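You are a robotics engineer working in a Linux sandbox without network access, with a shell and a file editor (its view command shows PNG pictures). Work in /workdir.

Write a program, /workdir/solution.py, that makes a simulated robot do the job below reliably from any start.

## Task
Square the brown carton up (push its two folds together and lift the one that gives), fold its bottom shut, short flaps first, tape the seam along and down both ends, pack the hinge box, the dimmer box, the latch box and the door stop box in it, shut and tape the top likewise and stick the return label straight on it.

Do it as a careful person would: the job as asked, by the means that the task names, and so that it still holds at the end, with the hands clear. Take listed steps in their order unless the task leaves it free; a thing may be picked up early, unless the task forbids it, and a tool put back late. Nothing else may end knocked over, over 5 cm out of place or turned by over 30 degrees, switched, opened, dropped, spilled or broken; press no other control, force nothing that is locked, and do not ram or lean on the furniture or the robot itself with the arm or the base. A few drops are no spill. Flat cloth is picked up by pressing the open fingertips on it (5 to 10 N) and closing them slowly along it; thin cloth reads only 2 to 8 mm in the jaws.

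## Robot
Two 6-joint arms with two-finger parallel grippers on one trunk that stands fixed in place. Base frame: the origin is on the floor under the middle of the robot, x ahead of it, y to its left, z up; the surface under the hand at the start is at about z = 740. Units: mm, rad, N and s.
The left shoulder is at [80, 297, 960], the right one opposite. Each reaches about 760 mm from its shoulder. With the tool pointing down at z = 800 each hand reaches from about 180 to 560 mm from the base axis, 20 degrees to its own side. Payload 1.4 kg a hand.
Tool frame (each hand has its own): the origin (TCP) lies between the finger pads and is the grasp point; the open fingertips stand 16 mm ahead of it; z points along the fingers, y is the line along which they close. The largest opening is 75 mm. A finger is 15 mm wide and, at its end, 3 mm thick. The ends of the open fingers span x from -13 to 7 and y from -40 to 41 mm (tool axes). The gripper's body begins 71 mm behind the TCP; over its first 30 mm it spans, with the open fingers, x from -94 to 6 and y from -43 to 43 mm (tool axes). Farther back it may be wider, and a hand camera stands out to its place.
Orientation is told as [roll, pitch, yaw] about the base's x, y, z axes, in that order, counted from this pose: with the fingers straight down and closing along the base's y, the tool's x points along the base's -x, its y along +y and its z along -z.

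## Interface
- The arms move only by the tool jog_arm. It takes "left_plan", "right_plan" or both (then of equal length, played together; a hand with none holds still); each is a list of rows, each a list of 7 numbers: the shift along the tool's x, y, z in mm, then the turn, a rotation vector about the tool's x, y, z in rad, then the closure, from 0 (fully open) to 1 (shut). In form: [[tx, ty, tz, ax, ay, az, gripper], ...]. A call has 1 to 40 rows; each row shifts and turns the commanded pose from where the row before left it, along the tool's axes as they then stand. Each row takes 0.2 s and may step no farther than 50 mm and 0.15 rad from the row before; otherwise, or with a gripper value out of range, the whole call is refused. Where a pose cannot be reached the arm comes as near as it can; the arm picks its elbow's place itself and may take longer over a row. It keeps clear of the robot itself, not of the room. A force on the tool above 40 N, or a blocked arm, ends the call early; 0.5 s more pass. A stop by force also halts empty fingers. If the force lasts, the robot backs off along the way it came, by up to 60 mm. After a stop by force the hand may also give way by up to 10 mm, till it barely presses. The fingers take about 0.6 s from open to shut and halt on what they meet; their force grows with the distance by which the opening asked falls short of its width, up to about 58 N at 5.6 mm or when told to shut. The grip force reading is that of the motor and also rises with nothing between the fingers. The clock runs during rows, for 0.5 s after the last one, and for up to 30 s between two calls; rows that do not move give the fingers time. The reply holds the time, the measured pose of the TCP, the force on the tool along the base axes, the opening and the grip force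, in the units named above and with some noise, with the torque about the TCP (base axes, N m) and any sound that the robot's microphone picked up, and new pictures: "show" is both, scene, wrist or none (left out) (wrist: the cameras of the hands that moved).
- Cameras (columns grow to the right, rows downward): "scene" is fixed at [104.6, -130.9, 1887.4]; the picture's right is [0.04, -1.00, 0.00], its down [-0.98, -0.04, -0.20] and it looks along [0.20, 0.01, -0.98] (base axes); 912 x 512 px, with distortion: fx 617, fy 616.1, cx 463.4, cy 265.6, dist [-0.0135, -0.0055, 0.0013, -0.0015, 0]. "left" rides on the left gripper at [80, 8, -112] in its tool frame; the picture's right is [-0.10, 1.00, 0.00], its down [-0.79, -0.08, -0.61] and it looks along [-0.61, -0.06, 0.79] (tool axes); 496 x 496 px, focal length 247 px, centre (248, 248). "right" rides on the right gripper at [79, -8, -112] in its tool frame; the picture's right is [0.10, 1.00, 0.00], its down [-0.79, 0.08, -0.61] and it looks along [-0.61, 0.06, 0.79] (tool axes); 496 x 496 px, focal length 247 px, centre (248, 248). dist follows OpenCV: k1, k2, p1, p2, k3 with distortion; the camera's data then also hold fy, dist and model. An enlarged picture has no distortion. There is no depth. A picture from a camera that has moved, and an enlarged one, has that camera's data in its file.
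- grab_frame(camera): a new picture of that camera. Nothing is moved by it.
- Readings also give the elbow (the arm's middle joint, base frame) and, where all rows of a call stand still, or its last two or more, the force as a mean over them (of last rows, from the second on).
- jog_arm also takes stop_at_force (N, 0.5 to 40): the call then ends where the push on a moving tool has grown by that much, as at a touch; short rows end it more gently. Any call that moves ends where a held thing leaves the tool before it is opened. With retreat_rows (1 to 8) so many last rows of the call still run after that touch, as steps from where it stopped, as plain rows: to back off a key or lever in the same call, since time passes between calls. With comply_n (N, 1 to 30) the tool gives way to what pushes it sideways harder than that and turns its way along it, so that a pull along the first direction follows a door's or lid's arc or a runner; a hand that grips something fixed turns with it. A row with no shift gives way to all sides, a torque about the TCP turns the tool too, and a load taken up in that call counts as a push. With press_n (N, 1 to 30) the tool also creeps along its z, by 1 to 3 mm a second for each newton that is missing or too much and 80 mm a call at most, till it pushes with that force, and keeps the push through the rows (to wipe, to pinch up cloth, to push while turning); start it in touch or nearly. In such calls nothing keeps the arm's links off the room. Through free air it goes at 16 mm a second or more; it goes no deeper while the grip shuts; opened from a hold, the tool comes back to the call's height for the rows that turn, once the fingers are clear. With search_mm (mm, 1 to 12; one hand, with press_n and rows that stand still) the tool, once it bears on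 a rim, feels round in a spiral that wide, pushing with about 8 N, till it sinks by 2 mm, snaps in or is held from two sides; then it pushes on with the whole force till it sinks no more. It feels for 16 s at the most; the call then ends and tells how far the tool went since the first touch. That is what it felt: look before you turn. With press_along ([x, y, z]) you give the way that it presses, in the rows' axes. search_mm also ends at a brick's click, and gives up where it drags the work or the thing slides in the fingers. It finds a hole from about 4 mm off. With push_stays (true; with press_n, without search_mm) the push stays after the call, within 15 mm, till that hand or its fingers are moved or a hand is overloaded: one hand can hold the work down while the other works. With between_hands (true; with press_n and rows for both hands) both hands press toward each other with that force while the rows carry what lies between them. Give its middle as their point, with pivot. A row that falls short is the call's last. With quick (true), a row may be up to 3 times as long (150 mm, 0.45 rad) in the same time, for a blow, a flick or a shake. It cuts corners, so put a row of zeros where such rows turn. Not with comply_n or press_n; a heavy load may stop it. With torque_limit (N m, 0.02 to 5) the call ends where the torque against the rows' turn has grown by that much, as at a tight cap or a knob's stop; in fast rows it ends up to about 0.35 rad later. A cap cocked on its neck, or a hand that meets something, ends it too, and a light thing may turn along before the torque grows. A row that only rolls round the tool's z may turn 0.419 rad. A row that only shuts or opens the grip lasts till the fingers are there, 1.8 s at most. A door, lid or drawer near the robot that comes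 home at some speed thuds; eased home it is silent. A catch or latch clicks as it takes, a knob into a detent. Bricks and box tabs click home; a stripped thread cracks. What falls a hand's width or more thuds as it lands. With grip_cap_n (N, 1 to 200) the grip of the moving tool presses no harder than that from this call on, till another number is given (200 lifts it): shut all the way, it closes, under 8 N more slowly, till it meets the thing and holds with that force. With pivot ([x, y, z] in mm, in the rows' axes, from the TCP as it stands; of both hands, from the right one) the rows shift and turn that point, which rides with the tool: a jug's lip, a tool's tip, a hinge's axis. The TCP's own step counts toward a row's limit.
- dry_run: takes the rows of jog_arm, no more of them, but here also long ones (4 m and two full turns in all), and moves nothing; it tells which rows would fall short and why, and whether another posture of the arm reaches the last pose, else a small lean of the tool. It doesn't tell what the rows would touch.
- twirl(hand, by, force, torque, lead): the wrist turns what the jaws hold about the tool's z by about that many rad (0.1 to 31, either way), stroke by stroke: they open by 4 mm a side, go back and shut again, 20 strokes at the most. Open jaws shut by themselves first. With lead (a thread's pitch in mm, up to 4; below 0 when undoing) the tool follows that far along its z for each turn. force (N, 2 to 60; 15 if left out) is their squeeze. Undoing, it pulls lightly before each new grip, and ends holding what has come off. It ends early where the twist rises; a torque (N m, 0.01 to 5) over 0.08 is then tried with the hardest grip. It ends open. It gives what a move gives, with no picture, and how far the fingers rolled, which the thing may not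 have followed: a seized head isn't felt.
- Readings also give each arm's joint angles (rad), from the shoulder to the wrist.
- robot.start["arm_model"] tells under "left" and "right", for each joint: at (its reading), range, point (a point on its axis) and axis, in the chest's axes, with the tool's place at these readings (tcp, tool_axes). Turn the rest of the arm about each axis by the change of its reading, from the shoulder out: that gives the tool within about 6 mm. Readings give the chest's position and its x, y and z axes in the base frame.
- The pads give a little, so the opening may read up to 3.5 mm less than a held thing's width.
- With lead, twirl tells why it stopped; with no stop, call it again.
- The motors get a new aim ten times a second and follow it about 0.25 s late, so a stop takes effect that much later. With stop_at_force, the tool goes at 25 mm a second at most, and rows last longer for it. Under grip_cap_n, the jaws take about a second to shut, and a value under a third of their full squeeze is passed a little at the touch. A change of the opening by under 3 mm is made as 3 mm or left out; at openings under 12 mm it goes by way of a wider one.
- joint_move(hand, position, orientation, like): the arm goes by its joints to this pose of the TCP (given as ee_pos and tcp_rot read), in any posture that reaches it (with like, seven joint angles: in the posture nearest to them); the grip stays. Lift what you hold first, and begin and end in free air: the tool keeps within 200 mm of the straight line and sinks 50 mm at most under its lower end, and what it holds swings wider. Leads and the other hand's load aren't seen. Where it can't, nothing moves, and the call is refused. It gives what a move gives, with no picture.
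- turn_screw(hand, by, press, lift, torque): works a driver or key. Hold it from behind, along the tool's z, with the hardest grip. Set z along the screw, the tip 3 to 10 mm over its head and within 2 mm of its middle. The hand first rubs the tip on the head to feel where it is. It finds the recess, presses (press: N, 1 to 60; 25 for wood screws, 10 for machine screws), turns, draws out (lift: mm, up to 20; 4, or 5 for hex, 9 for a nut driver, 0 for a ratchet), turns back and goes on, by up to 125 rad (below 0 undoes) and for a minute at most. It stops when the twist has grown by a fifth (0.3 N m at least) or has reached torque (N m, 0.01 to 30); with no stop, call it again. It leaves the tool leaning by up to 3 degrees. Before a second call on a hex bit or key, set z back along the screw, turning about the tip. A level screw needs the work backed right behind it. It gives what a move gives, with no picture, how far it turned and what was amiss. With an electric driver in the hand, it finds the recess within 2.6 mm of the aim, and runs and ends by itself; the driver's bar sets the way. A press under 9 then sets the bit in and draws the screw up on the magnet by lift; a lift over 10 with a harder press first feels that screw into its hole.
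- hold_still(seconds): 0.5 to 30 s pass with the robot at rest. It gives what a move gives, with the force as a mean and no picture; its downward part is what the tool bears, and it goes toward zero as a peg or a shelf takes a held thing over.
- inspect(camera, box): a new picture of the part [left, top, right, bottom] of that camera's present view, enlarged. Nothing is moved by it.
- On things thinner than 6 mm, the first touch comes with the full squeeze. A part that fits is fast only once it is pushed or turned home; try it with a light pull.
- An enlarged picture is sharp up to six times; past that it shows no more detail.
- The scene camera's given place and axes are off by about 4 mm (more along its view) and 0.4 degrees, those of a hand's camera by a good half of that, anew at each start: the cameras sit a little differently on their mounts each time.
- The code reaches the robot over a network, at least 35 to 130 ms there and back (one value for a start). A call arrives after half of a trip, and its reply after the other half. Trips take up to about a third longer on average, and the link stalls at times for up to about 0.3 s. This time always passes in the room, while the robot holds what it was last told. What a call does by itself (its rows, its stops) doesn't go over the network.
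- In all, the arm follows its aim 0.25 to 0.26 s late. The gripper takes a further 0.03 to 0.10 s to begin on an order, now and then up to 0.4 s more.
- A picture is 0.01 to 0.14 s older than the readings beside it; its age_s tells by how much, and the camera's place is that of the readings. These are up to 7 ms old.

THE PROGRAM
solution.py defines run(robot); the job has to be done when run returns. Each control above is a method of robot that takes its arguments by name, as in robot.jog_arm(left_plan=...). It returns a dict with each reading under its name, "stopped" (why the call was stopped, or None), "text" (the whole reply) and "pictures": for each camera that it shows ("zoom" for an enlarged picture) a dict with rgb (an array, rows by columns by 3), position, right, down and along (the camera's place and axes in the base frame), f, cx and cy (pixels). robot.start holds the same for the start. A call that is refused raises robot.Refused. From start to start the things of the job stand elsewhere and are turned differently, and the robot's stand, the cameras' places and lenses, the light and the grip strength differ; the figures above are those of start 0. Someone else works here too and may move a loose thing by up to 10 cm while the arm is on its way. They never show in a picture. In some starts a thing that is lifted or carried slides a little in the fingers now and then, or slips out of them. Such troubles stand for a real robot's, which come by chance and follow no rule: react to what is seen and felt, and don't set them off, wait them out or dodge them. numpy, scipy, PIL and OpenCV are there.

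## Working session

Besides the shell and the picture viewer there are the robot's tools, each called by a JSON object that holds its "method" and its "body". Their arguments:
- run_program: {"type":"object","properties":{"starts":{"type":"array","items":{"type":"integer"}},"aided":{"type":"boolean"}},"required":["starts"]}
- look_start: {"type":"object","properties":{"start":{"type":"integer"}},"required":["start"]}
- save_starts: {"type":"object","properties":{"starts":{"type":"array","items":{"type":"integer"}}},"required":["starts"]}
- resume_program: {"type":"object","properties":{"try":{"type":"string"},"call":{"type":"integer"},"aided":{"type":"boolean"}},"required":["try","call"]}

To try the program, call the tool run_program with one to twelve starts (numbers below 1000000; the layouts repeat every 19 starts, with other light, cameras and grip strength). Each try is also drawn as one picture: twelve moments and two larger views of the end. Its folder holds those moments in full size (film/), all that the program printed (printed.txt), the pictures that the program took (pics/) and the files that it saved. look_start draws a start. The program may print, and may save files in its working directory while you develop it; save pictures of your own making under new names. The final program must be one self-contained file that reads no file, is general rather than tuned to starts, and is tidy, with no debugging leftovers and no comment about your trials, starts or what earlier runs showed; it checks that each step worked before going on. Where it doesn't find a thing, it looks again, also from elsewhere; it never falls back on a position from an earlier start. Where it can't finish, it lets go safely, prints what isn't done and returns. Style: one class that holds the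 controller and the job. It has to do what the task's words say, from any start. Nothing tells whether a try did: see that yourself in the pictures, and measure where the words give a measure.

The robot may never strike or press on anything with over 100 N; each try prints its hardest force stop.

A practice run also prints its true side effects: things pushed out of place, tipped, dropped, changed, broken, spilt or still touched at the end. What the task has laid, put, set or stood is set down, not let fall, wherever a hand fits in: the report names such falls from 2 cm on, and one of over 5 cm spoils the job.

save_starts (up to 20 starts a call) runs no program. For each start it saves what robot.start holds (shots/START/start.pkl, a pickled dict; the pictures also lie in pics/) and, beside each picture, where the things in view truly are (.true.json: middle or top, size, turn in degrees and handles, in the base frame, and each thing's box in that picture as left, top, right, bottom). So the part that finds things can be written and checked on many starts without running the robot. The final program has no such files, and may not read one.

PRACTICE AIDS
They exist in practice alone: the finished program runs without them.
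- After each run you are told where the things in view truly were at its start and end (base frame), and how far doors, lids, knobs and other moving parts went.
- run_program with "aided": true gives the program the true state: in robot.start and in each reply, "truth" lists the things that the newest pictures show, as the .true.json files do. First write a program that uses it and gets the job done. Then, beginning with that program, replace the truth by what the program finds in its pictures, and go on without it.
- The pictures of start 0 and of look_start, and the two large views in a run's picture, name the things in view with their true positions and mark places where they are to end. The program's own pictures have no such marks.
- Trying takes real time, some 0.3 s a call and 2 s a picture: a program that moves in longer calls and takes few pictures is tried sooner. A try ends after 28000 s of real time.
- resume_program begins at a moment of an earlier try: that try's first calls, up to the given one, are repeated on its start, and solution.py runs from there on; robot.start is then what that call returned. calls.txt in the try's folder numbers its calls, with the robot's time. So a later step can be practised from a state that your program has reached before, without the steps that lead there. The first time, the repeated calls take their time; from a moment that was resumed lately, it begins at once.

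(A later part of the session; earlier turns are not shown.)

```bash
cd /workdir && cat src/00_geometry.py src/05_space.py
```

```text
import re
from itertools import product

import cv2
import numpy as np
from scipy import sparse
from scipy.optimize import least_squares
from scipy.spatial.distance import cdist
from scipy.spatial.transform import Rotation

HANDS = ("left", "right")
SIDE = {"left": 1, "right": -1}
OTHER = {"left": "right", "right": "left"}
DOWN = np.diag([-1.0, 1.0, -1.0])
UP = np.array([0.0, 0.0, 1.0])
LIMITS = np.array([[-2.58309, 3.01942], [-1.53589, 2.05949], [0.03491, 3.05433],
                   [-1.53589, 1.53589], [0.03491, 3.10669], [-2.05949, 2.05949]])
STIFFNESS = np.array([80.0, 80.0, 80.0, 10.5, 10.5, 10.0])  # N m / rad
TABLE = 740.0


def vec(*v):
    return np.array(v[0] if len(v) == 1 else v, float)


def unit(v):
    v = np.asarray(v, float)
    return v / np.linalg.norm(v, axis=-1, keepdims=True)


def norm(v):
    return np.linalg.norm(v, axis=-1)


def rot(v):
    """Rotation matrix of a rotation vector."""
    return cv2.Rodrigues(np.asarray(v, float))[0]


def log(R):
    return Rotation.from_matrix(R).as_rotvec()


def rx(deg):
    return rot([np.radians(deg), 0, 0])


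def ry(deg):
    return rot([0, np.radians(deg), 0])


def rz(deg):
    return rot([0, 0, np.radians(deg)])


def sin(deg):
    return np.sin(np.radians(deg))


def cos(deg):
    return np.cos(np.radians(deg))


def heading(v):
    return np.degrees(np.arctan2(v[1], v[0]))


def wrap(deg, period=360.0):
    return (deg + period / 2) % period - period / 2


def ramp(value, low, high):
    return np.clip((value - low) / (high - low), 0, 1)


def axes(z, x=None, y=None):
    """Tool axes with z as given and x (or y) as near as can be to the one given."""
    z = unit(z)
    if x is None:
        x = np.cross(y, z)
    x = unit(vec(x) - z * np.dot(x, z))
    return np.column_stack([x, np.cross(z, x), z])


def pointing(bearing, dip, roll=0.0):
    """Tool axes with the fingers toward a bearing, dipped below the level and rolled (0: camera underneath)."""
    return rz(bearing) @ ry(dip - 90) @ DOWN @ rz(roll)


class Pose:
    """A rigid placement: origin p and axes R. As a hand's goal it may hold a push (force, and torque about p)."""

    def __init__(self, p=(0, 0, 0), R=np.eye(3), push=np.zeros(6)):
        self.p, self.R, self.push = vec(p), vec(R), push

    def __call__(self, *points):
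        return vec(*points) @ self.R.T + self.p

    def __matmul__(self, other):
        return Pose(self(other.p), self.R @ other.R)

    def __add__(self, shift):
        return Pose(self.p + vec(shift), self.R, self.push)

    def __sub__(self, shift):
        return self + -vec(shift)

    def inv(self):
        return Pose(-self.R.T @ self.p, self.R.T)

    def ahead(self, mm):
        return Pose(self(0, 0, mm), self.R)

    def pushing(self, force, point=None):
        lever = np.zeros(3) if point is None else (vec(point) - self.p) / 1000
        return Pose(self.p, self.R, np.r_[force, np.cross(lever, force)])

    def toward(self, other, t):
        return Pose(self.p + t * (other.p - self.p), self.R @ rot(t * log(self.R.T @ other.R)),
                    self.push + t * (other.push - self.push))

    def yaw(self):
        return heading(self.R[:, 0])


def tip_at(point, R):
    """The tool's pose with its fingertips at a point."""
    return Pose(point, R).ahead(-16)


def forward(hand, q):
    """The tool's pose at these joint angles."""
    s = SIDE[hand]
    fore = q[1] + q[2] - np.pi / 2
    pitch = fore + q[3]
    r = 20 + 264 * np.sin(q[1]) + 245 * np.cos(fore) + 60 * np.sin(fore) + 74 * np.cos(pitch)
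    z = 264 * np.cos(q[1]) - 245 * np.sin(fore) + 60 * np.cos(fore) - 74 * np.sin(pitch)
    base = rot([0, 0, -s * q[0]])
    R = base @ rot([0, pitch - np.pi / 2, 0]) @ rot([s * (q[4] - np.pi / 2), 0, 0]) @ DOWN @ rot([0, 0, -s * q[5]])
    return Pose(vec(60, 300 * s, 960) + base @ vec(r, 0, z) + R @ vec(44, 0, 166.25), R)


def inverse(hand, pose):
    """Joint angles for a tool pose, and the least room to a limit in degrees (below 0: out of reach)."""
    s = SIDE[hand]
    d = pose(-44, 0, -166.25) - vec(60, 300 * s, 960)
    azimuth = np.arctan2(d[1], d[0])
    local = rot([0, 0, -azimuth]) @ pose.R
    pitch = np.arctan2(-local[2, 2], local[0, 2])
    pitch += 2 * np.pi * (pitch < -2.0)
    lean = np.arcsin(np.clip(local[1, 2], -1, 1))
    u, v = np.hypot(d[0], d[1]) - 20 - 74 * np.cos(pitch), d[2] + 74 * np.sin(pitch)
    upper, fore, span = 264.0, np.hypot(245, 60), np.hypot(u, v)
    bend = np.arccos(np.clip((span ** 2 - upper ** 2 - fore ** 2) / (2 * upper * fore), -1, 1))
    shoulder = np.arctan2(u, v) - np.arctan2(fore * np.sin(bend), upper + fore * np.cos(bend))
    elbow = bend + np.arctan2(60, 245)
    rest = (rot([0, pitch - np.pi / 2, 0]) @ rot([lean, 0, 0]) @ DOWN).T @ local
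    q = vec(-s * azimuth, shoulder, elbow, pitch - shoulder - elbow + np.pi / 2, np.pi / 2 + s * lean,
            -s * np.arctan2(rest[1, 0], rest[0, 0]))
    room = np.degrees(np.minimum(q - LIMITS[:, 0], LIMITS[:, 1] - q)).min()
    return q, min(room, upper + fore - span)


def jacobian(hand, q):
    """Tool speed (m) and spin for each joint's speed."""
    a = forward(hand, q)
    columns = []
    for step in np.eye(6) * 1e-5:
        b = forward(hand, q + step)
        spin = b.R @ a.R.T
        columns.append(np.r_[(b.p - a.p) / 1000, spin[2, 1], spin[0, 2], spin[1, 0]] / 1e-5)
    return np.column_stack(columns)


class Failed(Exception):
    """A step of the job could not be done."""



class Block:
    """A box-shaped body: the pose of its middle, its size and, if it is to be known by that, its colour."""

    def __init__(self, pose, size, colour=""):
        self.pose, self.size, self.colour = pose, vec(size), colour

    def corners(self):
        return self.pose(vec(list(product((-0.5, 0.5), repeat=3))) * self.size)

    def balls(self, radius=8.0, step=22.0):
        """Balls that fill it."""
        radius = min(radius, self.size.min() / 2)
        grid = product(*[np.linspace(radius - s / 2, s / 2 - radius, int(np.ceil((s - 2 * radius) / step)) + 1) for s in self.size])
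        return placed(self.pose, vec([(*point, radius) for point in grid]))


def chain(a, b, count):
    """Balls (x, y, z, radius) in a row."""
    return np.linspace(a, b, count)


FINGER = np.vstack([chain((4, 1.5, 13, 3), (3, 3, -6, 4), 4), chain((-5, 1.5, 13, 3), (-17, 3, -6, 4), 4),
                    chain((1, 5, -16, 6), (-3, 11, -50, 11), 4), chain((-28, 5, -16, 6), (-84, 11, -52, 11), 6),
                    chain((-18, 8, -32, 9), (-44, 11, -50, 11), 2)])
PALM = np.vstack([chain((-80, y, -76, 19), (0, y, -76, 19), 4) for y in (-28, 0, 28)]
                 + [chain((-44, 0, -108, 31), (-44, 0, -166, 34), 3), chain((0, 0, -122, 9), (66, 0, -122, 9), 5),
                    [(89, 0, -122, 23)]])


def placed(pose, balls):
    return np.c_[pose(balls[:, :3]), balls[:, 3]]


def arm_balls(hand, q, opening, held=None):
    """Balls that cover the fingers, the hand, the arm and what it holds."""
    tool = forward(hand, q)
    finger = FINGER + (0, opening / 2, 0, 0)
    out, up = vec(np.cos(q[0]), -SIDE[hand] * np.sin(q[0]), 0), vec(0, 0, 1)
    fore = q[1] + q[2] - np.pi / 2
    along, over = [(out * np.cos(a) - up * np.sin(a)) for a in (fore + q[3], fore + q[3] - np.pi / 2)]
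    shoulder = vec(60, 300 * SIDE[hand], 960) + 20 * out
    elbow = shoulder + 264 * (out * np.sin(q[1]) + up * np.cos(q[1]))
    wrist = tool(-44, 0, -166.25)
    joint = wrist - 74 * along
    return np.vstack([placed(tool, np.vstack([finger, finger * (1, -1, 1, 1), PALM] + ([] if held is None else [held]))),
                      [np.r_[wrist + 50 * over, 42], np.r_[wrist - 40 * along + 35 * over, 32]],
                      chain(np.r_[joint, 42], np.r_[joint - 245 * (out * np.cos(fore) - up * np.sin(fore)), 44], 6),
                      chain(np.r_[elbow, 52], np.r_[0.5 * (elbow + shoulder), 46], 3)])


def distance(balls, blocks):
    """The least gap between balls and blocks."""
    if not blocks:
        return 999.0
    local = (balls[None, :, :3] - vec([b.pose.p for b in blocks])[:, None]) @ vec([b.pose.R for b in blocks])
    beyond = np.abs(local) - vec([b.size for b in blocks])[:, None] / 2
    return (norm(np.maximum(beyond, 0)) + np.minimum(beyond.max(2), 0) - balls[:, 3]).min()


def ball_distance(a, b):
    return (cdist(a[:, :3], b[:, :3]) - a[:, 3:] - b[:, 3]).min()


def spot_at(x, y, yaw):
    """A place on the table."""
    return Pose((x, y, TABLE), rz(yaw))


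class Carton:
    """The carton on a spot of the table, standing with its middle at some height or (without one) lying with its upper
    end toward the robot. It is square at 90 degrees. Its own axes: x across, y along the seam, z toward the upper end.
    Walls and flaps are counted +y, -y (short), +x, -x (long); a flap's angle tells how far it is folded in."""

    WIDTH, LENGTH, BOARD, FLAP, SHORT, LONG = 170.0, 240.0, 3.5, 85.0, 47.0, 50.5
    HALF = vec(WIDTH / 2 + BOARD, LENGTH / 2 + BOARD, LONG + BOARD / 2)
    ON_FLAPS, ON_BOTTOM = LONG + FLAP, HALF[2]

    def __init__(self, spot, height=None, square=90.0, upper=(0, 0, 0, 0), lower=(0, 0, 0, 0)):
        self.spot, self.height, self.square, self.upper, self.lower = spot, height, square, vec(upper), vec(lower)
        if height is None:
            self.pose = spot @ Pose(vec(0, -self.WIDTH * cos(square), 2 * self.BOARD + self.WIDTH * sin(square)) / 2, ry(-90))
        else:
            self.pose = spot + height * UP

    def moved(self, spot, square=None):
        return Carton(spot, self.height, square or self.square, self.upper, self.lower)

    def wall(self, k):
        """The pose of a wall's middle (x outward), its width and half its height."""
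        side, board = 1 - 2 * (k % 2), Pose((self.BOARD / 2, 0, 0))
        if k < 2:
            return self.pose @ Pose((0, side * self.LENGTH / 2, 0), rz(self.square - 90 + side * 90)) @ board, self.WIDTH, self.SHORT
        middle = side * self.WIDTH / 2 * vec(sin(self.square), -cos(self.square), 0)
        return self.pose @ Pose(middle, rz(90 - side * 90)) @ board, self.LENGTH, self.LONG

    def flap(self, k, end=1, angle=None):
        """The pose of a flap's hinge: x out of its outer face, z from the hinge to its edge."""
        wall, _, half = self.wall(k)
        angle = (self.upper if end > 0 else self.lower)[k] if angle is None else angle
        return wall @ Pose((0, 0, end * half), rx(90 - 90 * end) @ ry(-angle))

    def blocks(self):
        """The four walls, the upper flaps and the lower flaps."""
        walls = [self.wall(k) for k in range(4)]
        return ([Block(pose, (self.BOARD, width, 2 * half), "card") for pose, width, half in walls]
                + [Block(self.flap(k, end).ahead(self.FLAP / 2), (self.BOARD, 160 if k < 2 else 240, self.FLAP), "card")
                   for end in (1, -1) for k in range(4)])


class Gun:
    """The tape gun. Its frame lies in the roller: x away from the handle, y to the roll's side, z up when it lies."""

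    ROLLER = 12.0
    LYING = Pose((105, -60, 29))  # from the spot under its roll
    FOREHAND = LYING @ Pose((-205, 34, -3), ry(-25) @ DOWN)
    BACKHAND = LYING @ Pose((-184, 34, -3), ry(-15) @ rz(180) @ DOWN)
    BALLS = np.vstack([chain((-280, 34, 0, 16), (-176, 34, 0, 16), 6), chain((0, 0, -16, 13), (0, 0, 16, 13), 3), [(-35, 20, 0, 27)],
                       [(-107 + 27 * cos(a), 60 + 27 * sin(a), 0, 29) for a in range(0, 360, 60)]])

    @staticmethod
    def blocks(place):
        return [Block(place @ Pose(middle), size) for middle, size in
                (((-230, 34, 0), (128, 24, 30)), ((-107, 60, 0), (104, 104, 58)), ((-22, 10, 0), (68, 44, 54)))]

    @staticmethod
    def parts(place):
        """The handle, the tape on its way to the roller, the roll and its hub, as they look."""
        return [Block(place @ Pose((-229, 34, 0)), (128, 24, 30), "red"), Block(place @ Pose((-34, 39, 0), rz(-62)), (102, 1, 48), "tape")] + [
            Block(place @ Pose((-105, 60, 0), rz(turn)), (across, across * 0.158, height), colour)
            for across, height, colour in ((106, 48, "tape"), (71, 49, "red")) for turn in range(0, 180, 18)]

    @staticmethod
    def upright(tilt):
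        """Its axes when it is drawn along +y with the handle leaning ahead."""
        return rx(-tilt) @ vec((0, 0, -1), (0, -1, 0), (-1, 0, 0))


class Shape:
    """How a thing looks, what room it takes and how it is carried, all from its spot on the table. Its patch (colour, height
    and size) gives it away, and it is gripped across its first part."""

    def __init__(self, looks, patch, yaws, room=None, balls=None, weight=1.5, middle=(0, 0, 15), squeeze=22):
        self.looks, self.patch, self.yaws, self.room = looks, patch, yaws, room or looks
        self.balls = looks[0].balls(14) if balls is None else balls
        self.width, self.weight, self.middle, self.squeeze = looks[0].size[1], weight, middle, squeeze

    def parts(self, spot):
        return [Block(spot @ b.pose, b.size, b.colour) for b in self.looks]

    def blocks(self, spot):
        return [Block(spot @ b.pose, b.size) for b in self.room]


def box_shapes(size, colour):
    """A box lying flat, on its side and on its end."""
    return [Shape([Block(Pose((0, 0, size[c] / 2)), (size[a], size[b], size[c]), colour)], (colour, size[c] / 2, 70), range(0, 180, 36))
            for a, b, c in ((0, 1, 2), (0, 2, 1), (1, 2, 0))]


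def leaflet(thickness):
    return [Block(Pose((-67, 0, 0), ry(26.8)) @ Pose((thickness / 2, 0, 148.5)), (thickness, 420, 297), "white")]


BOXES = {"hinge box": box_shapes((95, 52, 28), "blue"), "dimmer box": box_shapes((100, 54, 38), "green"),
         "latch box": box_shapes((90, 45, 32), "red"), "door stop box": box_shapes((85, 50, 34), "yellow")}
LABEL = Block(Pose((0, 0, 75)), (114, 76, 1), "white")
SHAPES = {"leaflet": [Shape(leaflet(1), ("white", 133, 200), (0, -30, 30), leaflet(40))],
          "gun": [Shape(Gun.parts(Gun.LYING), ("tape", 30, 110), range(0, 360, 45), Gun.blocks(Gun.LYING),
                        placed(Gun.LYING, Gun.BALLS), 3.4, (-20, -15, 29), 200)],
          "label": [Shape([LABEL, Block(Pose((26, 0, 37)), (118, 120, 74))], ("white", 75, 90), (0, -30, 30))], **BOXES,
          "carton": [Shape(Carton(Pose(), None, 2).blocks(), ("card", 5, 220), (0, -30, 30))]}
```

```bash
cd /workdir && cat src/07_vision.py src/10_motion.py
```

```text
COLOURS = {"card": (30, 20, 0.21), "tape": (31, 12, 0.55), "red": (0, 16, 0.3), "yellow": (50, 11, 0.4), "green": (130, 45, 0.16),
           "blue": (220, 30, 0.25)}  # hue, its spread and least saturation, with the table's grey for white


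def cast(origin, rays, blocks):
    """How far each ray runs to each block (9999 where it misses)."""
    R, half = vec([b.pose.R for b in blocks]), vec([b.size for b in blocks])[:, None] / 2
    start, pace = (origin - vec([b.pose.p for b in blocks]))[:, None] @ R, 1 / (rays @ R + 1e-12)
    enter, leave = (-start * pace - half * abs(pace)).max(2), (-start * pace + half * abs(pace)).min(2)
    return np.where((enter < leave) & (enter > 0), enter, 9999)


def edge_points(parts):
    """Points along the edges of blocks: each one's block, its place in the block's axes and the edge's axis."""
    step = max(b.size.max() for b in parts) / 14
    found = []
    for n, axis in product(range(len(parts)), range(3)):
        count = round(parts[n].size[axis] / step)
        found += [np.r_[n, np.roll(((i + 0.5) / count - 0.5, a, b), axis) * parts[n].size, np.eye(3)[axis]]
                  for i, a, b in product(range(count), (-0.5, 0.5), (-0.5, 0.5))]
    found = vec(found)
    return found[:, 0].astype(int), found[:, 1:4], found[:, 4:]


class View:
    """A picture with the place and lens of its camera."""

    def __init__(self, name, picture):
        self.name, self.rgb = name, picture["rgb"]
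        R = np.column_stack([picture[k] for k in ("right", "down", "along")])
        self.told = self.pose = Pose(picture["position"], Rotation.from_matrix(R).as_matrix())
        self.f = vec(picture["f"], picture.get("fy") or picture["f"])
        self.c = vec(picture["cx"], picture["cy"])
        self.dist = None if picture.get("dist") is None else vec(picture["dist"])
        self.size = vec(self.rgb.shape[1], self.rgb.shape[0])
        self.hands = self.balls = self.grey = self.grid = self.arm_depth = self.depth = None
        self.maps = {}

    def project(self, points):
        """Pixels (from the picture's corner) of points; those behind the camera land far outside."""
        d = (np.asarray(points, float) - self.pose.p) @ self.pose.R
        depth = np.maximum(d[..., 2], 1e-3)
        x, y = np.clip(d[..., 0] / depth, -50, 50), np.clip(d[..., 1] / depth, -50, 50)
        if self.dist is not None:
            k1, k2, p1, p2, k3 = self.dist
            r2 = np.minimum(x * x + y * y, 2.0)
            k = 1 + r2 * (k1 + r2 * (k2 + r2 * k3))
            x, y = x * k + 2 * p1 * x * y + p2 * (r2 + 2 * x * x), y * k + p1 * (r2 + 2 * y * y) + 2 * p2 * x * y
        return np.stack([x, y], -1) * self.f + self.c

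    def rays(self, pixels):
        """Unit rays through pixels, in the camera's axes."""
        xy = (np.atleast_2d(pixels) - self.c) / self.f
        if self.dist is not None:
            xy = cv2.undistortPoints(xy[:, None], np.eye(3), self.dist)[:, 0]
        return unit(np.c_[xy, np.ones(len(xy))])

    def inside(self, pixels, border=2):
        return ((pixels > border) & (pixels < self.size - border)).all(-1)

    def sample(self, pixels, image):
        uv = (pixels * image.shape[1] / self.size[0] - 0.5).astype(np.float32)
        return cv2.remap(image, uv[..., 0], uv[..., 1], cv2.INTER_LINEAR, borderMode=cv2.BORDER_REPLICATE)

    def screen(self, blocks):
        """Note how far the camera sees in each direction before the arms or these blocks are in the way."""
        if self.arm_depth is None:
            columns, rows = np.int32(self.size * 112 / self.size[1])
            self.grid = self.rays((np.mgrid[:rows, :columns][::-1].reshape(2, -1).T + 0.5) * self.size / (columns, rows)) @ self.pose.R.T
            balls = self.balls - np.r_[self.pose.p, -2]
            balls = balls[norm(balls[:, :3]) > balls[:, 3] + 25]
            ahead = self.grid @ balls[:, :3].T
            hit = ahead > np.sqrt(norm(balls[:, :3]) ** 2 - balls[:, 3] ** 2)
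            self.arm_depth = np.where(hit, ahead - balls[:, 3], 9999).min(1).reshape(rows, columns)
        depth = np.minimum(self.arm_depth, cast(self.pose.p, self.grid, blocks).min(0).reshape(self.arm_depth.shape))
        self.depth = cv2.erode(np.float32(depth), np.ones((3, 3)))
        return self

    def sees(self, points):
        """The pixels of points (rows by columns of them), and which of them are in sight."""
        pixels = self.project(points)
        return pixels, self.inside(pixels) & (self.sample(pixels, self.depth) > norm(points - self.pose.p) - 8)

    def likeness(self, colour):
        """How much each pixel is of a colour, from 0 to 1. Print that the colour surrounds counts with it."""
        if colour not in self.maps:
            hue, depth, light = cv2.split(cv2.cvtColor(np.float32(cv2.GaussianBlur(self.rgb, (0, 0), 0.7) / self.grey), cv2.COLOR_RGB2HSV))
            if colour == "white":
                like = ramp(light, 1.2, 1.6) * ramp(depth, 0.28, 0.14)
            else:
                middle, spread, least = COLOURS[colour]
                like = ramp(depth, least - 0.08, least + 0.08) * ramp(abs(wrap(hue - middle)), 1.2 * spread, 0.8 * spread) * ramp(light, 0.1, 0.22)
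            like = np.float32(like)
            if colour not in ("card", "tape"):
                patches = cv2.findContours(np.uint8(like > 0.5), cv2.RETR_EXTERNAL, cv2.CHAIN_APPROX_SIMPLE)[0]
                filled = np.zeros_like(like)
                for patch in patches:
                    cv2.fillPoly(filled, [patch if colour == "white" else cv2.convexHull(patch)], 1)
                like = np.maximum(like, cv2.erode(filled, np.ones((3, 3))))
            self.maps[colour] = like
        return self.maps[colour]

    def outline(self, parts, edges, reach):
        """Hold the outline of coloured blocks against the picture. For each edge point on it: the point's number, the way
        outward, how far that way the colour ends (mm), how clearly it does, and how much colour lies within the point."""
        owner, local, along = edges
        R, middle = vec([b.pose.R for b in parts])[owner], vec([b.pose.p for b in parts])[owner]
        points = np.einsum("nij,nj->ni", R, local) + middle
        facing = (np.einsum("nji,nj->ni", R, self.pose.p - points) * local > 0) & (along == 0)
        k = np.flatnonzero((facing.sum(1) == 1) & self.sees(points[None])[1][0])
        out = unit(np.cross(np.einsum("nij,nj->ni", R[k], along[k]), points[k] - self.pose.p))
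        out *= np.sign(np.sum(out * (points[k] - middle[k]), 1))[:, None]
        colours = np.array([b.colour for b in parts] + [""])
        first = [np.vstack([cast(self.pose.p, unit(points[k] + mm * out - self.pose.p), parts), np.full(len(k), 9000)]).argmin(0) for mm in (-0.3, 3, 11)]
        own = colours[owner[k]]
        keep = (own != "") & (colours[first[0]] == own) & (colours[first[1]] != own) & (colours[first[2]] != own)
        k, out, own = k[keep], out[keep], own[keep]
        if not len(k):
            return k, out, *np.zeros((3, 0))
        steps = np.linspace(-1, 1, 20) * (reach + 2 * norm(points[k] - self.pose.p) / self.f[0])[:, None]
        pixels, seen = self.sees(points[k, None] + steps[..., None] * out[:, None])
        like = sum((own == colour)[:, None] * self.sample(pixels, self.likeness(colour)) for colour in set(own))
        gain = np.cumsum(seen * (like - 0.5), 1)
        top = gain[:, :-1].max(1)
        belief = np.exp(3 * (gain[:, :-1] - top[:, None]))
        end = np.sum(belief * (steps[:, 1:] + steps[:, :-1]), 1) / belief.sum(1) / 2
        return k, out, end, ramp(np.minimum(top, top - gain[:, -1]), 0.2, 1.5), like[:, :5].mean(1)


def fit(views, model, seeds, spread, reach=30):
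    """Fit a model (numbers to coloured blocks) to pictures. Gives the numbers that fit best, from the best of the seeds,
    and the share of the model's outline that the pictures bear out."""
    edges = edge_points(model(vec(seeds[0])))

    def places(x):
        parts = model(x)
        return np.einsum("nij,nj->ni", vec([b.pose.R for b in parts])[edges[0]], edges[1]) + vec([b.pose.p for b in parts])[edges[0]]

    def improve(x, seed, reach):
        parts, points = model(x), places(x)
        slopes = np.stack([places(x + step) - points for step in np.eye(len(x)) * 0.1], -1) * 10
        A, b, borne, total = np.diag(vec(spread) ** -2), (seed - x) / vec(spread) ** 2, 0.0, 0.1
        for view in views:
            k, out, end, clear, filled = view.outline(parts, edges, reach)
            far = norm(points[k] - view.pose.p)
            doubt = 0.8 + far * (0.5 / view.f[0] + (0.0012 if view.name == "scene" else 0.002))
            trust = clear / (1 + end ** 2 / (doubt ** 2 + reach ** 2 / 3))
            J, weight = np.einsum("ni,nij->nj", out, slopes[k]), trust / doubt ** 2 / 4
            A, b = A + J.T * weight @ J, b + J.T @ (weight * end)
            borne += np.sum((trust + filled / 2 - 0.5) / doubt)
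            total += np.sum((1 - 0.7 * filled * (1 - clear)) / doubt)
        return x + np.linalg.solve(A, b), seed, borne / (total + 2)

    tries = [(vec(seed), vec(seed), 0.0) for seed in seeds]
    for n, reach in enumerate([reach, *np.geomspace(reach, 3, 7)]):
        tries = sorted((improve(x, seed, reach) for x, seed, _ in tries), key=lambda t: -t[2])[:max(2, 96 >> n)]
    return tries[0][0], tries[0][2]


class Job:
    """The controller of the two arms and the packing job."""

    def __init__(self, robot):
        self.robot = robot
        self.last = robot.start
        self.offset = {h: np.zeros(6) for h in HANDS}
        self.lens_error = {c: Pose() for c in HANDS + ("scene",)}
        self.scene = View("scene", robot.start["pictures"]["scene"])
        self.lens = {h: View(h, robot.start["pictures"][h]) for h in HANDS}
        self.mount = {h: self.read(h).inv() @ self.lens[h].told for h in HANDS}
        self.sent = {h: self.read(h) for h in HANDS}
        self.goal = dict(self.sent)
        self.load = {h: None for h in HANDS}
        self.grip = {h: 0.0 for h in HANDS}
        self.held = {h: None for h in HANDS}
        self.carried = {h: None for h in HANDS}
        self.hold = {}
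        self.extra = {h: np.zeros(3) for h in HANDS}
        self.point = {h: vec(0, 0, 16) for h in HANDS}
        self.things, self.spots, self.shape, self.grey = {}, {}, {}, {}
        self.carton = None

    # ---- poses: "read" is what the motors tell, all others are corrected by the joint offsets

    def read(self, hand):
        return Pose(self.last[hand + "_ee_pos"], Rotation.from_euler("xyz", self.last[hand + "_tcp_rot"]).as_matrix() @ DOWN)

    def corrected(self, hand, pose):
        return forward(hand, inverse(hand, pose)[0] + self.offset[hand])

    def at(self, hand):
        return self.corrected(hand, self.read(hand))

    def aim(self, hand):
        return self.goal[hand]

    def give(self, hand, pose):
        """How far the soft joints yield to the pose's push and to the weight in the hand."""
        push = pose.push
        if self.load[hand] is not None:
            weight, middle = self.load[hand]
            push = push + pose.pushing((0, 0, weight), pose(middle)).push
        return jacobian(hand, inverse(hand, pose)[0]).T @ push / STIFFNESS if push.any() else np.zeros(6)

    def spring(self, hand, point):
        """The arm's stiffness (N/mm, a matrix) at a point that rides with the tool."""
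        pose = self.aim(hand)
        J = vec([pose.pushing(f, point).push for f in np.eye(3)]) @ jacobian(hand, inverse(hand, pose)[0])
        return np.linalg.inv(1000 * (J / STIFFNESS) @ J.T + 0.3 * np.eye(3))

    def room(self, hand, pose):
        """Least distance to a joint limit (degrees) or to the end of the reach (mm)."""
        q, room = inverse(hand, pose)
        q = q - self.offset[hand]
        return min(room + 3 * (room > 3), np.degrees(np.minimum(q - LIMITS[:, 0], LIMITS[:, 1] - q)).min())

    def force(self, hand):
        return vec(self.last[hand + "_force"])

    def width(self, hand):
        return float(self.last[hand + "_grip_width"])

    # ---- motion

    def row(self, hand, pose, closure):
        """The row that leads from the pose last sent to this one."""
        self.goal[hand], self.grip[hand] = pose, closure
        q = inverse(hand, pose)[0] - self.offset[hand] + self.give(hand, pose)
        step = self.sent[hand].inv() @ forward(hand, np.clip(q, LIMITS[:, 0] + 0.005, LIMITS[:, 1] - 0.005))
        shift, turn = step.p, log(step.R)
        scale = 1 / max(1.0, norm(shift) / 49.5, norm(turn) / 0.149)
        self.sent[hand] = self.sent[hand] @ Pose(shift * scale, rot(turn * scale))
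        return [round(float(v), 6) for v in np.r_[shift * scale, turn * scale, closure]]

    def play(self, plans, **options):
        """Play lists of (pose, closure), one a row. Returns False if the motion was stopped or fell short."""
        count, first = max(len(plan) for plan in plans.values()), 0
        while first < count:
            rows, passed = {hand: [] for hand in plans}, {hand: [] for hand in plans}
            for (hand, plan), i in product(plans.items(), range(first, min(count, first + 40))):
                rows[hand].append(self.row(hand, *plan[min(i, len(plan) - 1)]))
                passed[hand].append((self.sent[hand], self.goal[hand]))
            self.last = self.robot.jog_arm(**{hand + "_plan": rows[hand] for hand in plans}, **options)
            short = dict(re.findall(r"(left|right) hand out of reach[^:]*: row (\d+)", self.last["text"]))
            if not self.last["stopped"] and not short:
                first += 40
                continue
            stopped = self.last["stopped"] or ""
            pressing = {h: self.goal[h] for h in HANDS if h not in plans and self.goal[h].push.any()}
            for hand in HANDS:
                if stopped or hand in short:
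                    self.sent[hand], self.goal[hand] = self.read(hand), self.at(hand)
                elif hand in plans:
                    self.sent[hand], self.goal[hand] = passed[hand][int(short[OTHER[hand]]) - 1]
            if stopped and pressing:
                self.move(**pressing)
            slip = re.search(r"row (\d+).*held thing left", stopped)
            if not slip or any(self.held[hand] is not None for hand in plans):
                return False
            first += max(1, int(slip[1]))  # card that yields between the fingers is no lost load
        return True

    def move(self, left=None, right=None, speed=150.0, spin=35.0, grip=None, rest=0, joints=False, **options):
        """Move through poses on straight lines (or by the joints), at mm/s and degrees/s."""
        ways = {h: w if isinstance(w, list) else [w] for h, w in (("left", left), ("right", right)) if w is not None}
        now = {h: self.aim(h) for h in ways}
        closure = {h: self.grip[h] if grip is None else grip.get(h, self.grip[h]) if isinstance(grip, dict) else grip for h in ways}
        plans = {h: [] for h in ways}
        for i in range(max(len(w) for w in ways.values())):
            goal = {h: w[min(i, len(w) - 1)] for h, w in ways.items()}
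            seconds = 0.0
            for h in ways:
                probe = [self.between(h, now[h], goal[h], t, joints) for t in np.linspace(0, 1, 7 if joints else 2)]
                seconds = max(seconds, norm(goal[h].push[:3] - now[h].push[:3]) / 10)
                for a, b in zip(probe, probe[1:]):
                    part = max(norm(b.p - a.p) / speed, np.degrees(norm(log(a.R.T @ b.R))) / spin)
                    seconds = max(seconds, part * (len(probe) - 1))
            count = max(1, int(np.ceil(seconds / 0.2 - 0.05)))
            for h in ways:
                plans[h] += [(self.between(h, now[h], goal[h], k / count, joints), closure[h]) for k in range(1, count + 1)]
            now = goal
        return self.play({h: plan + plan[-1:] * rest for h, plan in plans.items()}, **options)

    @staticmethod
    def between(hand, a, b, t, joints):
        if not joints:
            return a.toward(b, t)
        pose = forward(hand, (1 - t) * inverse(hand, a)[0] + t * inverse(hand, b)[0])
        return Pose(pose.p, pose.R, a.push + t * (b.push - a.push))

    def go(self, hand, way, **options):
        return self.move(**{hand: way}, **options)

    def jaws(self, hand, opening, rest=3, **options):
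        """Set the opening in mm."""
        return self.go(hand, self.aim(hand), grip=float(np.clip(1 - opening / 75, 0, 1)), rest=rest, **options)

    def settle(self, within=0.8, tries=3, **goals):
        """Move to poses in free air, and take out what the joints' friction leaves over."""
        sent = dict(goals)
        self.move(**sent, speed=60, rest=1)
        for _ in range(tries):
            misses = {h: goals[h].p - self.at(h).p for h in goals}
            if max(norm(m) for m in misses.values()) < within:
                break
            sent = {h: sent[h] + 0.8 * np.clip(misses[h], -8, 8) for h in goals}
            self.move(**sent, speed=60, rest=1)
        return {h: sent[h].p - goals[h].p for h in goals}

    def firm(self, cap=7.0, free=None, **options):
        """One short move in contact. What it falls short by adds to the push of the next, which makes the arms stiff.
        Along a hand's free direction the push stays as given."""
        goals = {h: options.pop(h) for h in HANDS if h in options}
        pushed = {h: Pose(g.p, g.R, g.push + g.pushing(self.extra[h], g(self.point[h])).push) for h, g in goals.items()}
        done = self.move(**pushed, **{"speed": 60, **options})
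        for hand, goal in goals.items():
            point = goal(self.point[hand])
            keep = np.eye(3) - (np.outer(free[hand], free[hand]) if free and hand in free else 0)
            more = keep @ self.spring(hand, point) @ keep @ (point - self.at(hand)(self.point[hand]))
            extra = self.extra[hand] + 0.6 * more
            self.extra[hand] = extra * min(1.0, cap / (norm(extra) + 1e-6))
        return done

    def ease(self, *hands):
        for hand in hands or HANDS:
            self.extra[hand] = np.zeros(3)

    @staticmethod
    def need(condition, trouble):
        if not condition:
            raise Failed(trouble)

    def on_track(self, *hands, within=18.0):
        for hand in hands:
            point = self.point[hand]
            self.need(norm(self.at(hand)(point) - self.aim(hand)(point)) < within, "the %s hand was held back" % hand)
```

```bash
cd /workdir && cat src/12_planning.py src/20_calibration.py src/22_seeing.py
```

```text
    # ---- keeping clear of things

    def blocks(self, *without):
        found = {"table": [Block(Pose((0, 0, TABLE - 50)), (4000, 4000, 100))],
                 "trunk": [Block(Pose((-20, 0, 885)), (360, 820, 30)), Block(Pose((-50, 0, 1400)), (70, 70, 1000))],
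                 "carton": self.carton.blocks() if self.carton else [], **self.things}
        return [block for name, blocks in found.items() if name not in without for block in blocks]

    def balls(self, hand, pose=None, opening=None):
        q = pose if isinstance(pose, np.ndarray) else inverse(hand, pose or self.aim(hand))[0]
        if opening is None:
            opening = max(self.width(hand), 75 * (1 - self.grip[hand]))
        return arm_balls(hand, q, opening, self.held[hand])

    def rate(self, hand, way, blocks, opening=None, other=None, touching=0, enough=15.0, beat=-999.0):
        """The least of joint room (degrees) and clearance (mm) along a way. Blocks may be given pose by pose."""
        worst = enough
        for pose in way:
            worst = min(worst, self.room(hand, pose))
            if worst <= beat:
                return worst
        for i, pose in enumerate(way):
            balls = self.balls(hand, pose, opening)
            if touching:
                balls = balls[norm(balls[:, :3] - pose(0, 0, 16)) > touching]
            worst = min(worst, distance(balls, blocks[i] if isinstance(blocks[0], list) else blocks),
                        999 if other is None else ball_distance(balls, other) - 18)
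            if worst <= beat:
                break
        return worst

    def choose(self, hand, make, options, blocks, opening=None, other=None, touching=0, enough=15.0, least=0.0, what="the work"):
        """The first of the options whose way is rated high enough, or else the best."""
        option, rating = self.best(options, lambda o, beat: self.rate(hand, make(*o), blocks, opening, other, touching, enough, beat), enough)
        self.need(rating >= least, "the %s hand has no room for %s" % (hand, what))
        return option

    def raised(self, hand, up):
        """The hand's pose with the fingertips higher up, pitched outward as far as the reach asks."""
        pose = self.aim(hand)
        across = unit(np.cross(pose.p - (60, 300 * SIDE[hand], 0), UP))
        poses = (tip_at(pose(0, 0, 16) + up * UP, rot(across * np.radians(pitch)) @ pose.R) for pitch in range(0, 46, 3))
        return self.best(poses, lambda p, _: self.room(hand, p), 5)[0]

    def route(self, hand, goal, blocks, opening=None):
        """Joint angles to pass through on a free way to the goal (two random trees, then short cuts)."""
        other = self.balls(OTHER[hand])
        ends = [inverse(hand, pose)[0] for pose in (self.aim(hand), goal)]
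        low, high = LIMITS[:, 0] + self.offset[hand] + 0.04, LIMITS[:, 1] + self.offset[hand] - 0.04

        def gap(balls):
            return min(distance(balls, blocks), ball_distance(balls, other) - 18)

        end_balls = [self.balls(hand, q, opening) for q in ends]
        end_gaps = [gap(balls) - 2 for balls in end_balls]

        def free(a, b):
            t = 0.0
            while t < 1:
                balls = self.balls(hand, a + t * (b - a), opening)
                needed = min([20.0] + [g + 0.1 * norm(balls - e).max() for g, e in zip(end_gaps, end_balls)])
                spare = gap(balls) - needed
                if spare < 0:
                    return False
                t += (0.8 * spare + 6) / (100 * norm(self.balls(hand, a + (t + 0.01) * (b - a), opening) - balls).max() + 1e-6)
            return True

        if free(*ends):
            return ends[1:]
        random = np.random.default_rng(0)
        trees = [[[q]] for q in ends]
        for attempt in range(1500):
            own, far = trees[attempt % 2], trees[1 - attempt % 2]
            wish = ends[0] + random.uniform(0, 1, 6) * (ends[1] - ends[0]) + random.normal(0, 0.3 + attempt / 2000, 6)
            branch = min(own, key=lambda b: norm(b[-1] - wish))
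            step = np.clip(wish, low, high) - branch[-1]
            q = branch[-1] + step * min(1.0, random.uniform(0.1, 0.9) / norm(step))
            if not free(q, branch[-1]):
                continue
            own.append(branch + [q])
            meeting = min(far, key=lambda b: norm(b[-1] - q))
            if free(q, meeting[-1]):
                path = (own[-1] + meeting[::-1])[::1 - 2 * (attempt % 2)]
                for _ in range(40):
                    i, j = sorted(random.choice(len(path) - 1, 2, replace=False))
                    a, b = [path[k] + random.uniform() * (path[k + 1] - path[k]) for k in (i, j)]
                    if free(a, b):
                        path = path[:i + 1] + [a, b] + path[j + 1:]
                corners = [0]
                while corners[-1] < len(path) - 1:
                    i = corners[-1]
                    corners.append(next(j for j in range(len(path) - 1, i, -1) if j == i + 1 or free(path[i], path[j])))
                return [path[i] for i in corners[1:]]
        raise Failed("no free way for the %s arm" % hand)

    def travel(self, hand, goal, opening=None, blocks=None, speed=220.0):
        """Bring a hand to a pose through free air, around what stands in the way."""
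        widest = None if opening is None else max(opening, self.width(hand))
        way = [forward(hand, q) for q in self.route(hand, goal, self.blocks() if blocks is None else blocks, widest)]
        if not self.go(hand, [pose for pose in way for _ in range(2)], joints=True, speed=speed, spin=40,
                       grip=None if opening is None else 1 - opening / 75):
            raise Failed("the %s arm met something on its way" % hand)

    def travel_both(self, **goals):
        """Bring both hands to their (pose, opening), in an order in which neither is in the other's way."""
        gaps = {h: ball_distance(self.balls(h, *goals[h]), self.balls(OTHER[h])) for h in HANDS}
        first = max(HANDS, key=gaps.get)
        if gaps[first] < 35:
            self.watch(OTHER[first], self.carton.pose.p)
        for hand in (first, OTHER[first]):
            self.travel(hand, *goals[hand])

    def watch(self, hand, point, turn=0):
        """Take a hand out of the way, also of the scene camera, with its own camera turned to a point."""
        side, eye = SIDE[hand], self.scene.pose.p
        sight = [Block(Pose(point + t * (eye - point), axes(eye - point, x=(1, 0, 0))), (330 * (1 - t), 330 * (1 - t), 150)) for t in (0.1, 0.25, 0.4, 0.55)]
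        blocks, other = self.blocks(), self.balls(OTHER[hand])

        def pose(height, azimuth, radius, roll):
            wrist = vec(60, 300 * side, height) + rz(side * (azimuth + turn)) @ vec(radius, 0, 0)
            aim = unit(point - wrist)
            return Pose(wrist, pointing(heading(aim), -np.degrees(np.arcsin(aim[2])), side * roll)) @ Pose((44, 0, 166))

        def rating(goal, beat):
            if self.rate(hand, [goal], blocks, 75, other, enough=40, beat=5) <= 5 or distance(self.balls(hand, goal, 75), blocks) < 30:
                return -900.0
            return distance(self.balls(hand, goal, 75), sight)

        goal, _ = self.best((pose(*o) for o in product((1170, 1110), (5, 25, -15, 50), (250, 320, 200), (0, 45, -45))), rating, 0)
        if norm(goal.p - self.aim(hand).p) > 25:
            self.travel(hand, goal, 75)
    # ---- cameras and self-calibration

    def place_view(self, view):
        """Give a view the corrected place of its camera."""
        if view.name == "scene":
            view.pose = view.told @ self.lens_error["scene"]
        else:
            tool = self.corrected(view.name, view.told @ self.mount[view.name].inv())
            view.pose = tool @ self.mount[view.name] @ self.lens_error[view.name]
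        return view

    def look(self, camera, box=None):
        if box is None:
            picture = self.robot.grab_frame(camera=camera)["pictures"][camera]
        else:
            picture = self.robot.inspect(camera=camera, box=[int(v) for v in box])["pictures"]["zoom"]
        view = self.place_view(View(camera, picture))
        view.hands = {h: (self.read(h), self.width(h)) for h in HANDS}
        return view

    @staticmethod
    def features(view):
        """SIFT features of a picture and of slanted copies of it, so that far-apart views match."""
        gray = cv2.cvtColor(view.rgb, cv2.COLOR_RGB2GRAY)
        mask = np.full(gray.shape, 255, np.uint8)
        if view.name != "scene":
            outline = [(240, 200), (258, 200), (330, 315), (405, 340), (405, 420), (355, 496), (140, 496), (90, 420),
                       (90, 340), (168, 315)]
            cv2.fillPoly(mask, [np.int32(outline * view.size / 496)], 0)
        sift = cv2.SIFT_create(nfeatures=900 if view.name != "scene" else 2000, contrastThreshold=0.015)
        places, marks = [np.zeros((0, 2))], [np.zeros((0, 128), np.float32)]
        for squeeze, angle in ((1, 0), (1.8, 0), (1.8, 45), (1.8, 90), (1.8, 135)):
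            M = 1.3 * np.diag([1 / squeeze, 1]) @ rz(angle)[:2, :2]
            corners = vec([(0, 0), (1, 0), (0, 1), (1, 1)]) * view.size @ M.T
            warp, size = np.c_[M, -corners.min(0)], tuple(int(v) for v in np.ptp(corners, axis=0))
            keys, marked = sift.detectAndCompute(cv2.warpAffine(gray, warp, size, flags=cv2.INTER_CUBIC),
                                                 cv2.erode(cv2.warpAffine(mask, warp, size), np.ones((9, 9))))
            if keys:
                places.append((vec([k.pt for k in keys]) - 0.25 - warp[:, 2]) @ np.linalg.inv(M).T + 0.5)
                marks.append(np.sqrt(marked / marked.sum(1, keepdims=True)))
        return np.vstack(places), np.vstack(marks)

    def match_views(self, views):
        """Pairs of rays that meet in one point: both views' numbers and both rays."""
        found = [self.features(v) for v in views]
        pairs = []
        for i, (places_i, marks_i) in enumerate(found):
            for j, (places_j, marks_j) in enumerate(found[:i]):
                if views[i].name == views[j].name == "scene" or min(len(places_i), len(places_j)) < 20:
                    continue
                likeness = marks_i @ marks_j.T
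                best = likeness.argmax(1)
                top = likeness[np.arange(len(best)), best]
                keep = np.flatnonzero((top > 0.88) & (top >= likeness.max(0)[best]))
                elsewhere = np.abs(places_j[None] - places_j[best[keep]][:, None]).max(2) > 5
                second = np.where(elsewhere, likeness[keep], 0).max(1)
                keep = keep[1 - top[keep] < 0.56 * (1 - second)]
                if len(keep) >= 8:
                    pairs.append(np.c_[np.tile([i, j], (len(keep), 1)), views[i].rays(places_i[keep]),
                                       views[j].rays(places_j[best[keep]])])
        if not pairs:
            raise Failed("the cameras see nothing in common")
        pairs = np.vstack(pairs)
        return pairs[:, 0].astype(int), pairs[:, 1].astype(int), pairs[:, 2:5], pairs[:, 5:8]

    def calibrate(self, views):
        """Find the joint offsets and camera mounts with which the rays of matched features meet."""
        first, second, rays_a, rays_b = self.match_views(views)
        n = len(views)
        lens = np.r_[[0.005] * 3, [2.0] * 3]
        arm = np.r_[np.radians([1.5, 0.6, 0.6, 2.5, 2.5, 3.0]), lens]
        play = np.r_[[0.0015] * 3, [0.5] * 3]
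        spread = np.r_[arm, arm, [0.007] * 3, [4.0] * 3,
                       np.ravel([play * (0.02 if v.name == "scene" else 1) for v in views])]

        def cameras(x):
            for k, hand in enumerate(HANDS):
                self.offset[hand] = x[12 * k:12 * k + 6].copy()
            for name, k in (("left", 6), ("right", 18), ("scene", 24)):
                self.lens_error[name] = Pose(x[k + 3:k + 6], rot(x[k:k + 3]))
            return [self.place_view(v).pose for v in views]

        x = np.zeros(len(spread))
        for scale in [0.06] * 3 + [0.025] * 3 + [0.01] * 4 + [0.004] * 4 + [0.002] * 6:
            chain = np.c_[np.zeros((6 * n, 30)), np.eye(6 * n)]
            moved = [cameras(x + np.eye(len(x))[k] * spread * 0.01) for k in range(30)]
            poses = cameras(x)
            for k in range(30):
                chain[:, k] = np.ravel([np.r_[log(b.R @ a.R.T), b.p - a.p] for a, b in zip(poses, moved[k])]) / (0.01 * spread[k])
            own = x[30:].reshape(n, 6)
            R = vec([rot(d[:3]) @ pose.R for d, pose in zip(own, poses)])
            P = vec([pose.p for pose in poses]) + own[:, 3:]
            a, b = np.einsum("nij,nj->ni", R[first], rays_a), np.einsum("nij,nj->ni", R[second], rays_b)
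            length = norm(P[second] - P[first])[:, None]
            t = (P[second] - P[first]) / length
            normal = np.cross(a, b)
            miss = (normal * t).sum(1)
            lever = np.hypot(norm(np.cross(b, t)), norm(np.cross(t, a))) + 1e-6
            weight = (lever > 0.2) / (1 + (miss / lever / scale) ** 2) / (lever * scale * 2)
            slide = (normal - t * miss[:, None]) / length
            values = np.c_[np.cross(a, np.cross(b, t)), -slide, np.cross(b, np.cross(t, a)), slide] * weight[:, None]
            columns = np.c_[6 * first[:, None] + np.arange(6), 6 * second[:, None] + np.arange(6)]
            J = sparse.csr_matrix((values.ravel(), (np.repeat(np.arange(len(miss)), 12), columns.ravel())),
                                  shape=(len(miss), 6 * n))
            x -= np.linalg.solve(chain.T @ (J.T @ J).toarray() @ chain + np.diag(spread ** -2.0),
                                 chain.T @ (J.T @ (miss * weight)) + x / spread ** 2)
        cameras(x)
        self.goal = {h: self.corrected(h, self.sent[h]) for h in HANDS}
        good = np.abs(miss / lever) < 0.003
        return good.sum(), good.mean()

    def survey(self):
        """Look over the table from several postures with both hands, and calibrate on those pictures."""
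        postures = [((230, 430, 1030), (0, -25, 0)), ((400, 400, 940), (-55, -35, 10)), ((330, 170, 1060), (25, -35, -20)),
                    ((400, 150, 910), (65, -5, 0)), ((210, 190, 960), (-25, -25, 25)), ((340, 330, 1010), (15, -10, -30)),
                    ((250, 500, 990), (-20, -10, 0))]
        views = []
        self.move(**{h: Pose(np.maximum(self.aim(h).p, (-999, -999, 980)), self.aim(h).R) for h in HANDS}, grip=1.0)
        for (x, y, z), (yaw, pitch, roll) in postures:
            goals = {h: Pose((x, s * y, z), rz(s * yaw) @ rx(s * roll) @ ry(pitch) @ DOWN) for h, s in SIDE.items()}
            self.move(**goals, joints=True, speed=220, spin=40, rest=2)
            views += [self.look(h) for h in HANDS]
        views.append(self.look("scene"))
        count, share = self.calibrate(views)
        self.place_view(self.scene)
        if count < 500 or share < 0.4:
            raise Failed("the cameras could not be calibrated")
        return views


    # ---- seeing

    def views_of(self, point, radius, cameras=("scene", "left", "right")):
        """Enlarged pictures round a point, from those cameras that have it in view."""
        views = []
        for camera in cameras:
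            whole = self.scene if camera == "scene" else self.lens[camera]
            if camera != "scene":
                whole.pose = self.at(camera) @ self.mount[camera]
            middle = whole.project(point)
            if whole.inside(middle, -40):
                half = radius * whole.f[0] / max(radius, (point - whole.pose.p) @ whole.pose.R[:, 2])
                box = np.r_[np.maximum(middle - half, 0), np.minimum(middle + half, whole.size)]
                views.append(self.look(camera, box if (box[2:] - box[:2]).max() < 0.85 * whole.size[0] else None))
        return views

    def screened(self, views, *without):
        """The views, knowing what the arms and the known things hide in them."""
        for view in views:
            if view.balls is None:
                arms = {h: arm_balls(h, inverse(h, read)[0] + self.offset[h], width) for h, (read, width) in view.hands.items()}
                view.balls = np.vstack([*arms.values(), *[chain(arms[h][-1], (70, 300 * SIDE[h], 940, 55), 4) for h in HANDS]])
            view.grey = self.grey.get(view.name)
        return [view.screen(self.blocks("table", *without)) for view in views]

    def learn_grey(self, views):
        """The colour of the table in each camera."""
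        table = np.stack(np.meshgrid(np.arange(260, 620, 12), np.arange(-460, 500, 12), TABLE), -1)[:, :, 0]
        for name in ("scene",) + HANDS:
            found = np.vstack([v.sample(v.sees(table)[0], v.rgb)[v.sees(table)[1]] for v in self.screened(views) if v.name == name])
            self.grey[name] = np.median(found[np.ptp(found, axis=1) < 0.3 * found.max(1)], 0)

    @staticmethod
    def hints(views, colour, height, across, near, within):
        """Places where the cameras agree on a patch of a colour, at some height and of some size."""
        steps = np.arange(-within, within + 1, 8)
        grid = np.stack(np.meshgrid(near[0] + steps[abs(steps) < 560], near[1] + steps, TABLE + height), -1)[:, :, 0]
        like, count = 0.0, 0.7
        for view in views:
            pixels, seen = view.sees(grid)
            like, count = like + seen * view.sample(pixels, view.likeness(colour)), count + seen
        heat = cv2.GaussianBlur(like / count, (0, 0), across / 28) - 0.7 * cv2.GaussianBlur(like / count, (0, 0), across / 10)
        peaks = heat == cv2.dilate(heat, np.ones((across // 8 | 1,) * 2))
        return grid[peaks][np.argsort(-heat[peaks])[:3], :2]

    def search(self, name, views, near=(400, 0), within=760):
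        """Fit a thing to the views, near where it was (within 0) or farther round. It is noted if they bear it out."""
        views, found = self.screened(views, name), []

        def spot(x):
            return spot_at(*x) + 2 * Carton.BOARD * self.in_carton(x) * UP

        for shape in SHAPES[name] if within else [self.shape[name]]:
            if within:
                seeds = [(*place, yaw) for place in self.hints(views, *shape.patch, near, within) for yaw in shape.yaws]
            else:
                seeds = [(*near[:2], self.spots[name].yaw())]
            found.append((*fit(views, lambda x: shape.parts(spot(x)), seeds, (40, 40, 30), max(30, shape.patch[2] / 3)), shape))
            if found[-1][1] > 0.5:
                break
        x, score, shape = max(found, key=lambda f: f[1])
        self.note("search", name, within, x, score * 100)
        if score > (0.28 if within else 0.36):
            self.put(name, spot(x), shape)
            return True
        return False

    def put(self, name, spot, shape=None):
        self.spots[name], self.shape[name] = spot, shape or self.shape[name]
        if name == "carton":
            self.carton = Carton(spot, None, 2)
        else:
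            self.things[name] = self.shape[name].blocks(spot)

    def look_round(self, point, radius):
        """Pictures of a place from several sides, taken with the hands that are free."""
        views, free = [], [h for h in HANDS if self.held[h] is None and not self.aim(h).push.any()]
        for turn in (25, 0):
            for hand in free:
                self.watch(hand, point, turn)
            views += self.views_of(point, radius)
        return views

    def find(self, name):
        """Look for a thing where it was last seen, then round about, then from elsewhere. Tells how far it has moved."""
        was, radius = self.spots[name], 80 + self.shape[name].patch[2]
        self.need(self.search(name, self.views_of(was.p, radius), was.p, 0) or self.search(name, self.views_of(was.p, radius + 120), was.p, 160)
                  or self.search(name, self.look_round(was.p, 600)), "the %s is not to be seen" % name)
        return max(norm(self.spots[name](x, 0, 0) - was(x, 0, 0)) for x in (-radius / 3, radius / 3))

    def find_all(self, views):
        self.learn_grey(views)
        for name in SHAPES:
            for y in (0, -300, 300, None):
                if self.search(name, views):
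                    break
                self.need(y is not None, "the %s is not to be seen" % name)
                views += self.look_round(vec(450, y, TABLE), 600)
        self.homes = dict(self.spots)
        self.table = cv2.convexHull(np.float32(np.vstack([b.corners() for b in self.blocks("table", "trunk")])[:, :2]))

    def find_carton(self, views=None):
        """Measure where the carton is and how square. Tells how far it has moved."""
        was = self.carton
        here = vec(*was.spot.p[:2], was.spot.yaw(), was.square)

        def model(x):
            return was.moved(spot_at(*x[:3]), x[3])

        for ring in (0, 1, 2):
            views = self.look_round(was.pose.p, 380) if ring == 2 else views or self.views_of(was.pose.p, 260)
            seeds = [here + (x, y, 0, 0) for x, y in product(60 * np.arange(-ring, ring + 1), repeat=2)]
            x, score = fit(self.screened(views, "carton"), lambda x: model(x).blocks(), seeds, (40, 40, 20, 15 if was.square > 10 else 0.01))
            self.note("carton", ring, x, score * 100)
            if score > 0.4 - 0.05 * ring:
                self.carton = model(x)
                return norm((x - here)[:3] * (1, 1, 2))
        raise Failed("the carton is not to be seen")

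    def find_held(self, hand):
        """Measure how a thing sits in the hand."""
        name, tool, hold = self.carried[hand], self.at(hand), self.hold[hand]
        views = self.screened(self.views_of((tool @ hold.inv())(0, 0, 25), 50 + self.shape[name].patch[2]))

        def held(x):
            return hold @ Pose(x[:3], rot(np.radians(x[3:])))

        x, score = fit(views, lambda x: self.shape[name].parts(tool @ held(x).inv()), [(0, 0, 0, 0, pitch, 0) for pitch in (0, -8, 8)],
                       (8, 1.5, 6, 1.5, 8, 1.5), 16)
        self.note("held", x, score * 100)
        self.need(score > 0.25 and self.still_holds(hand), "the %s is not seen in the hand" % name)
        self.carry(hand, name, held(x))
```

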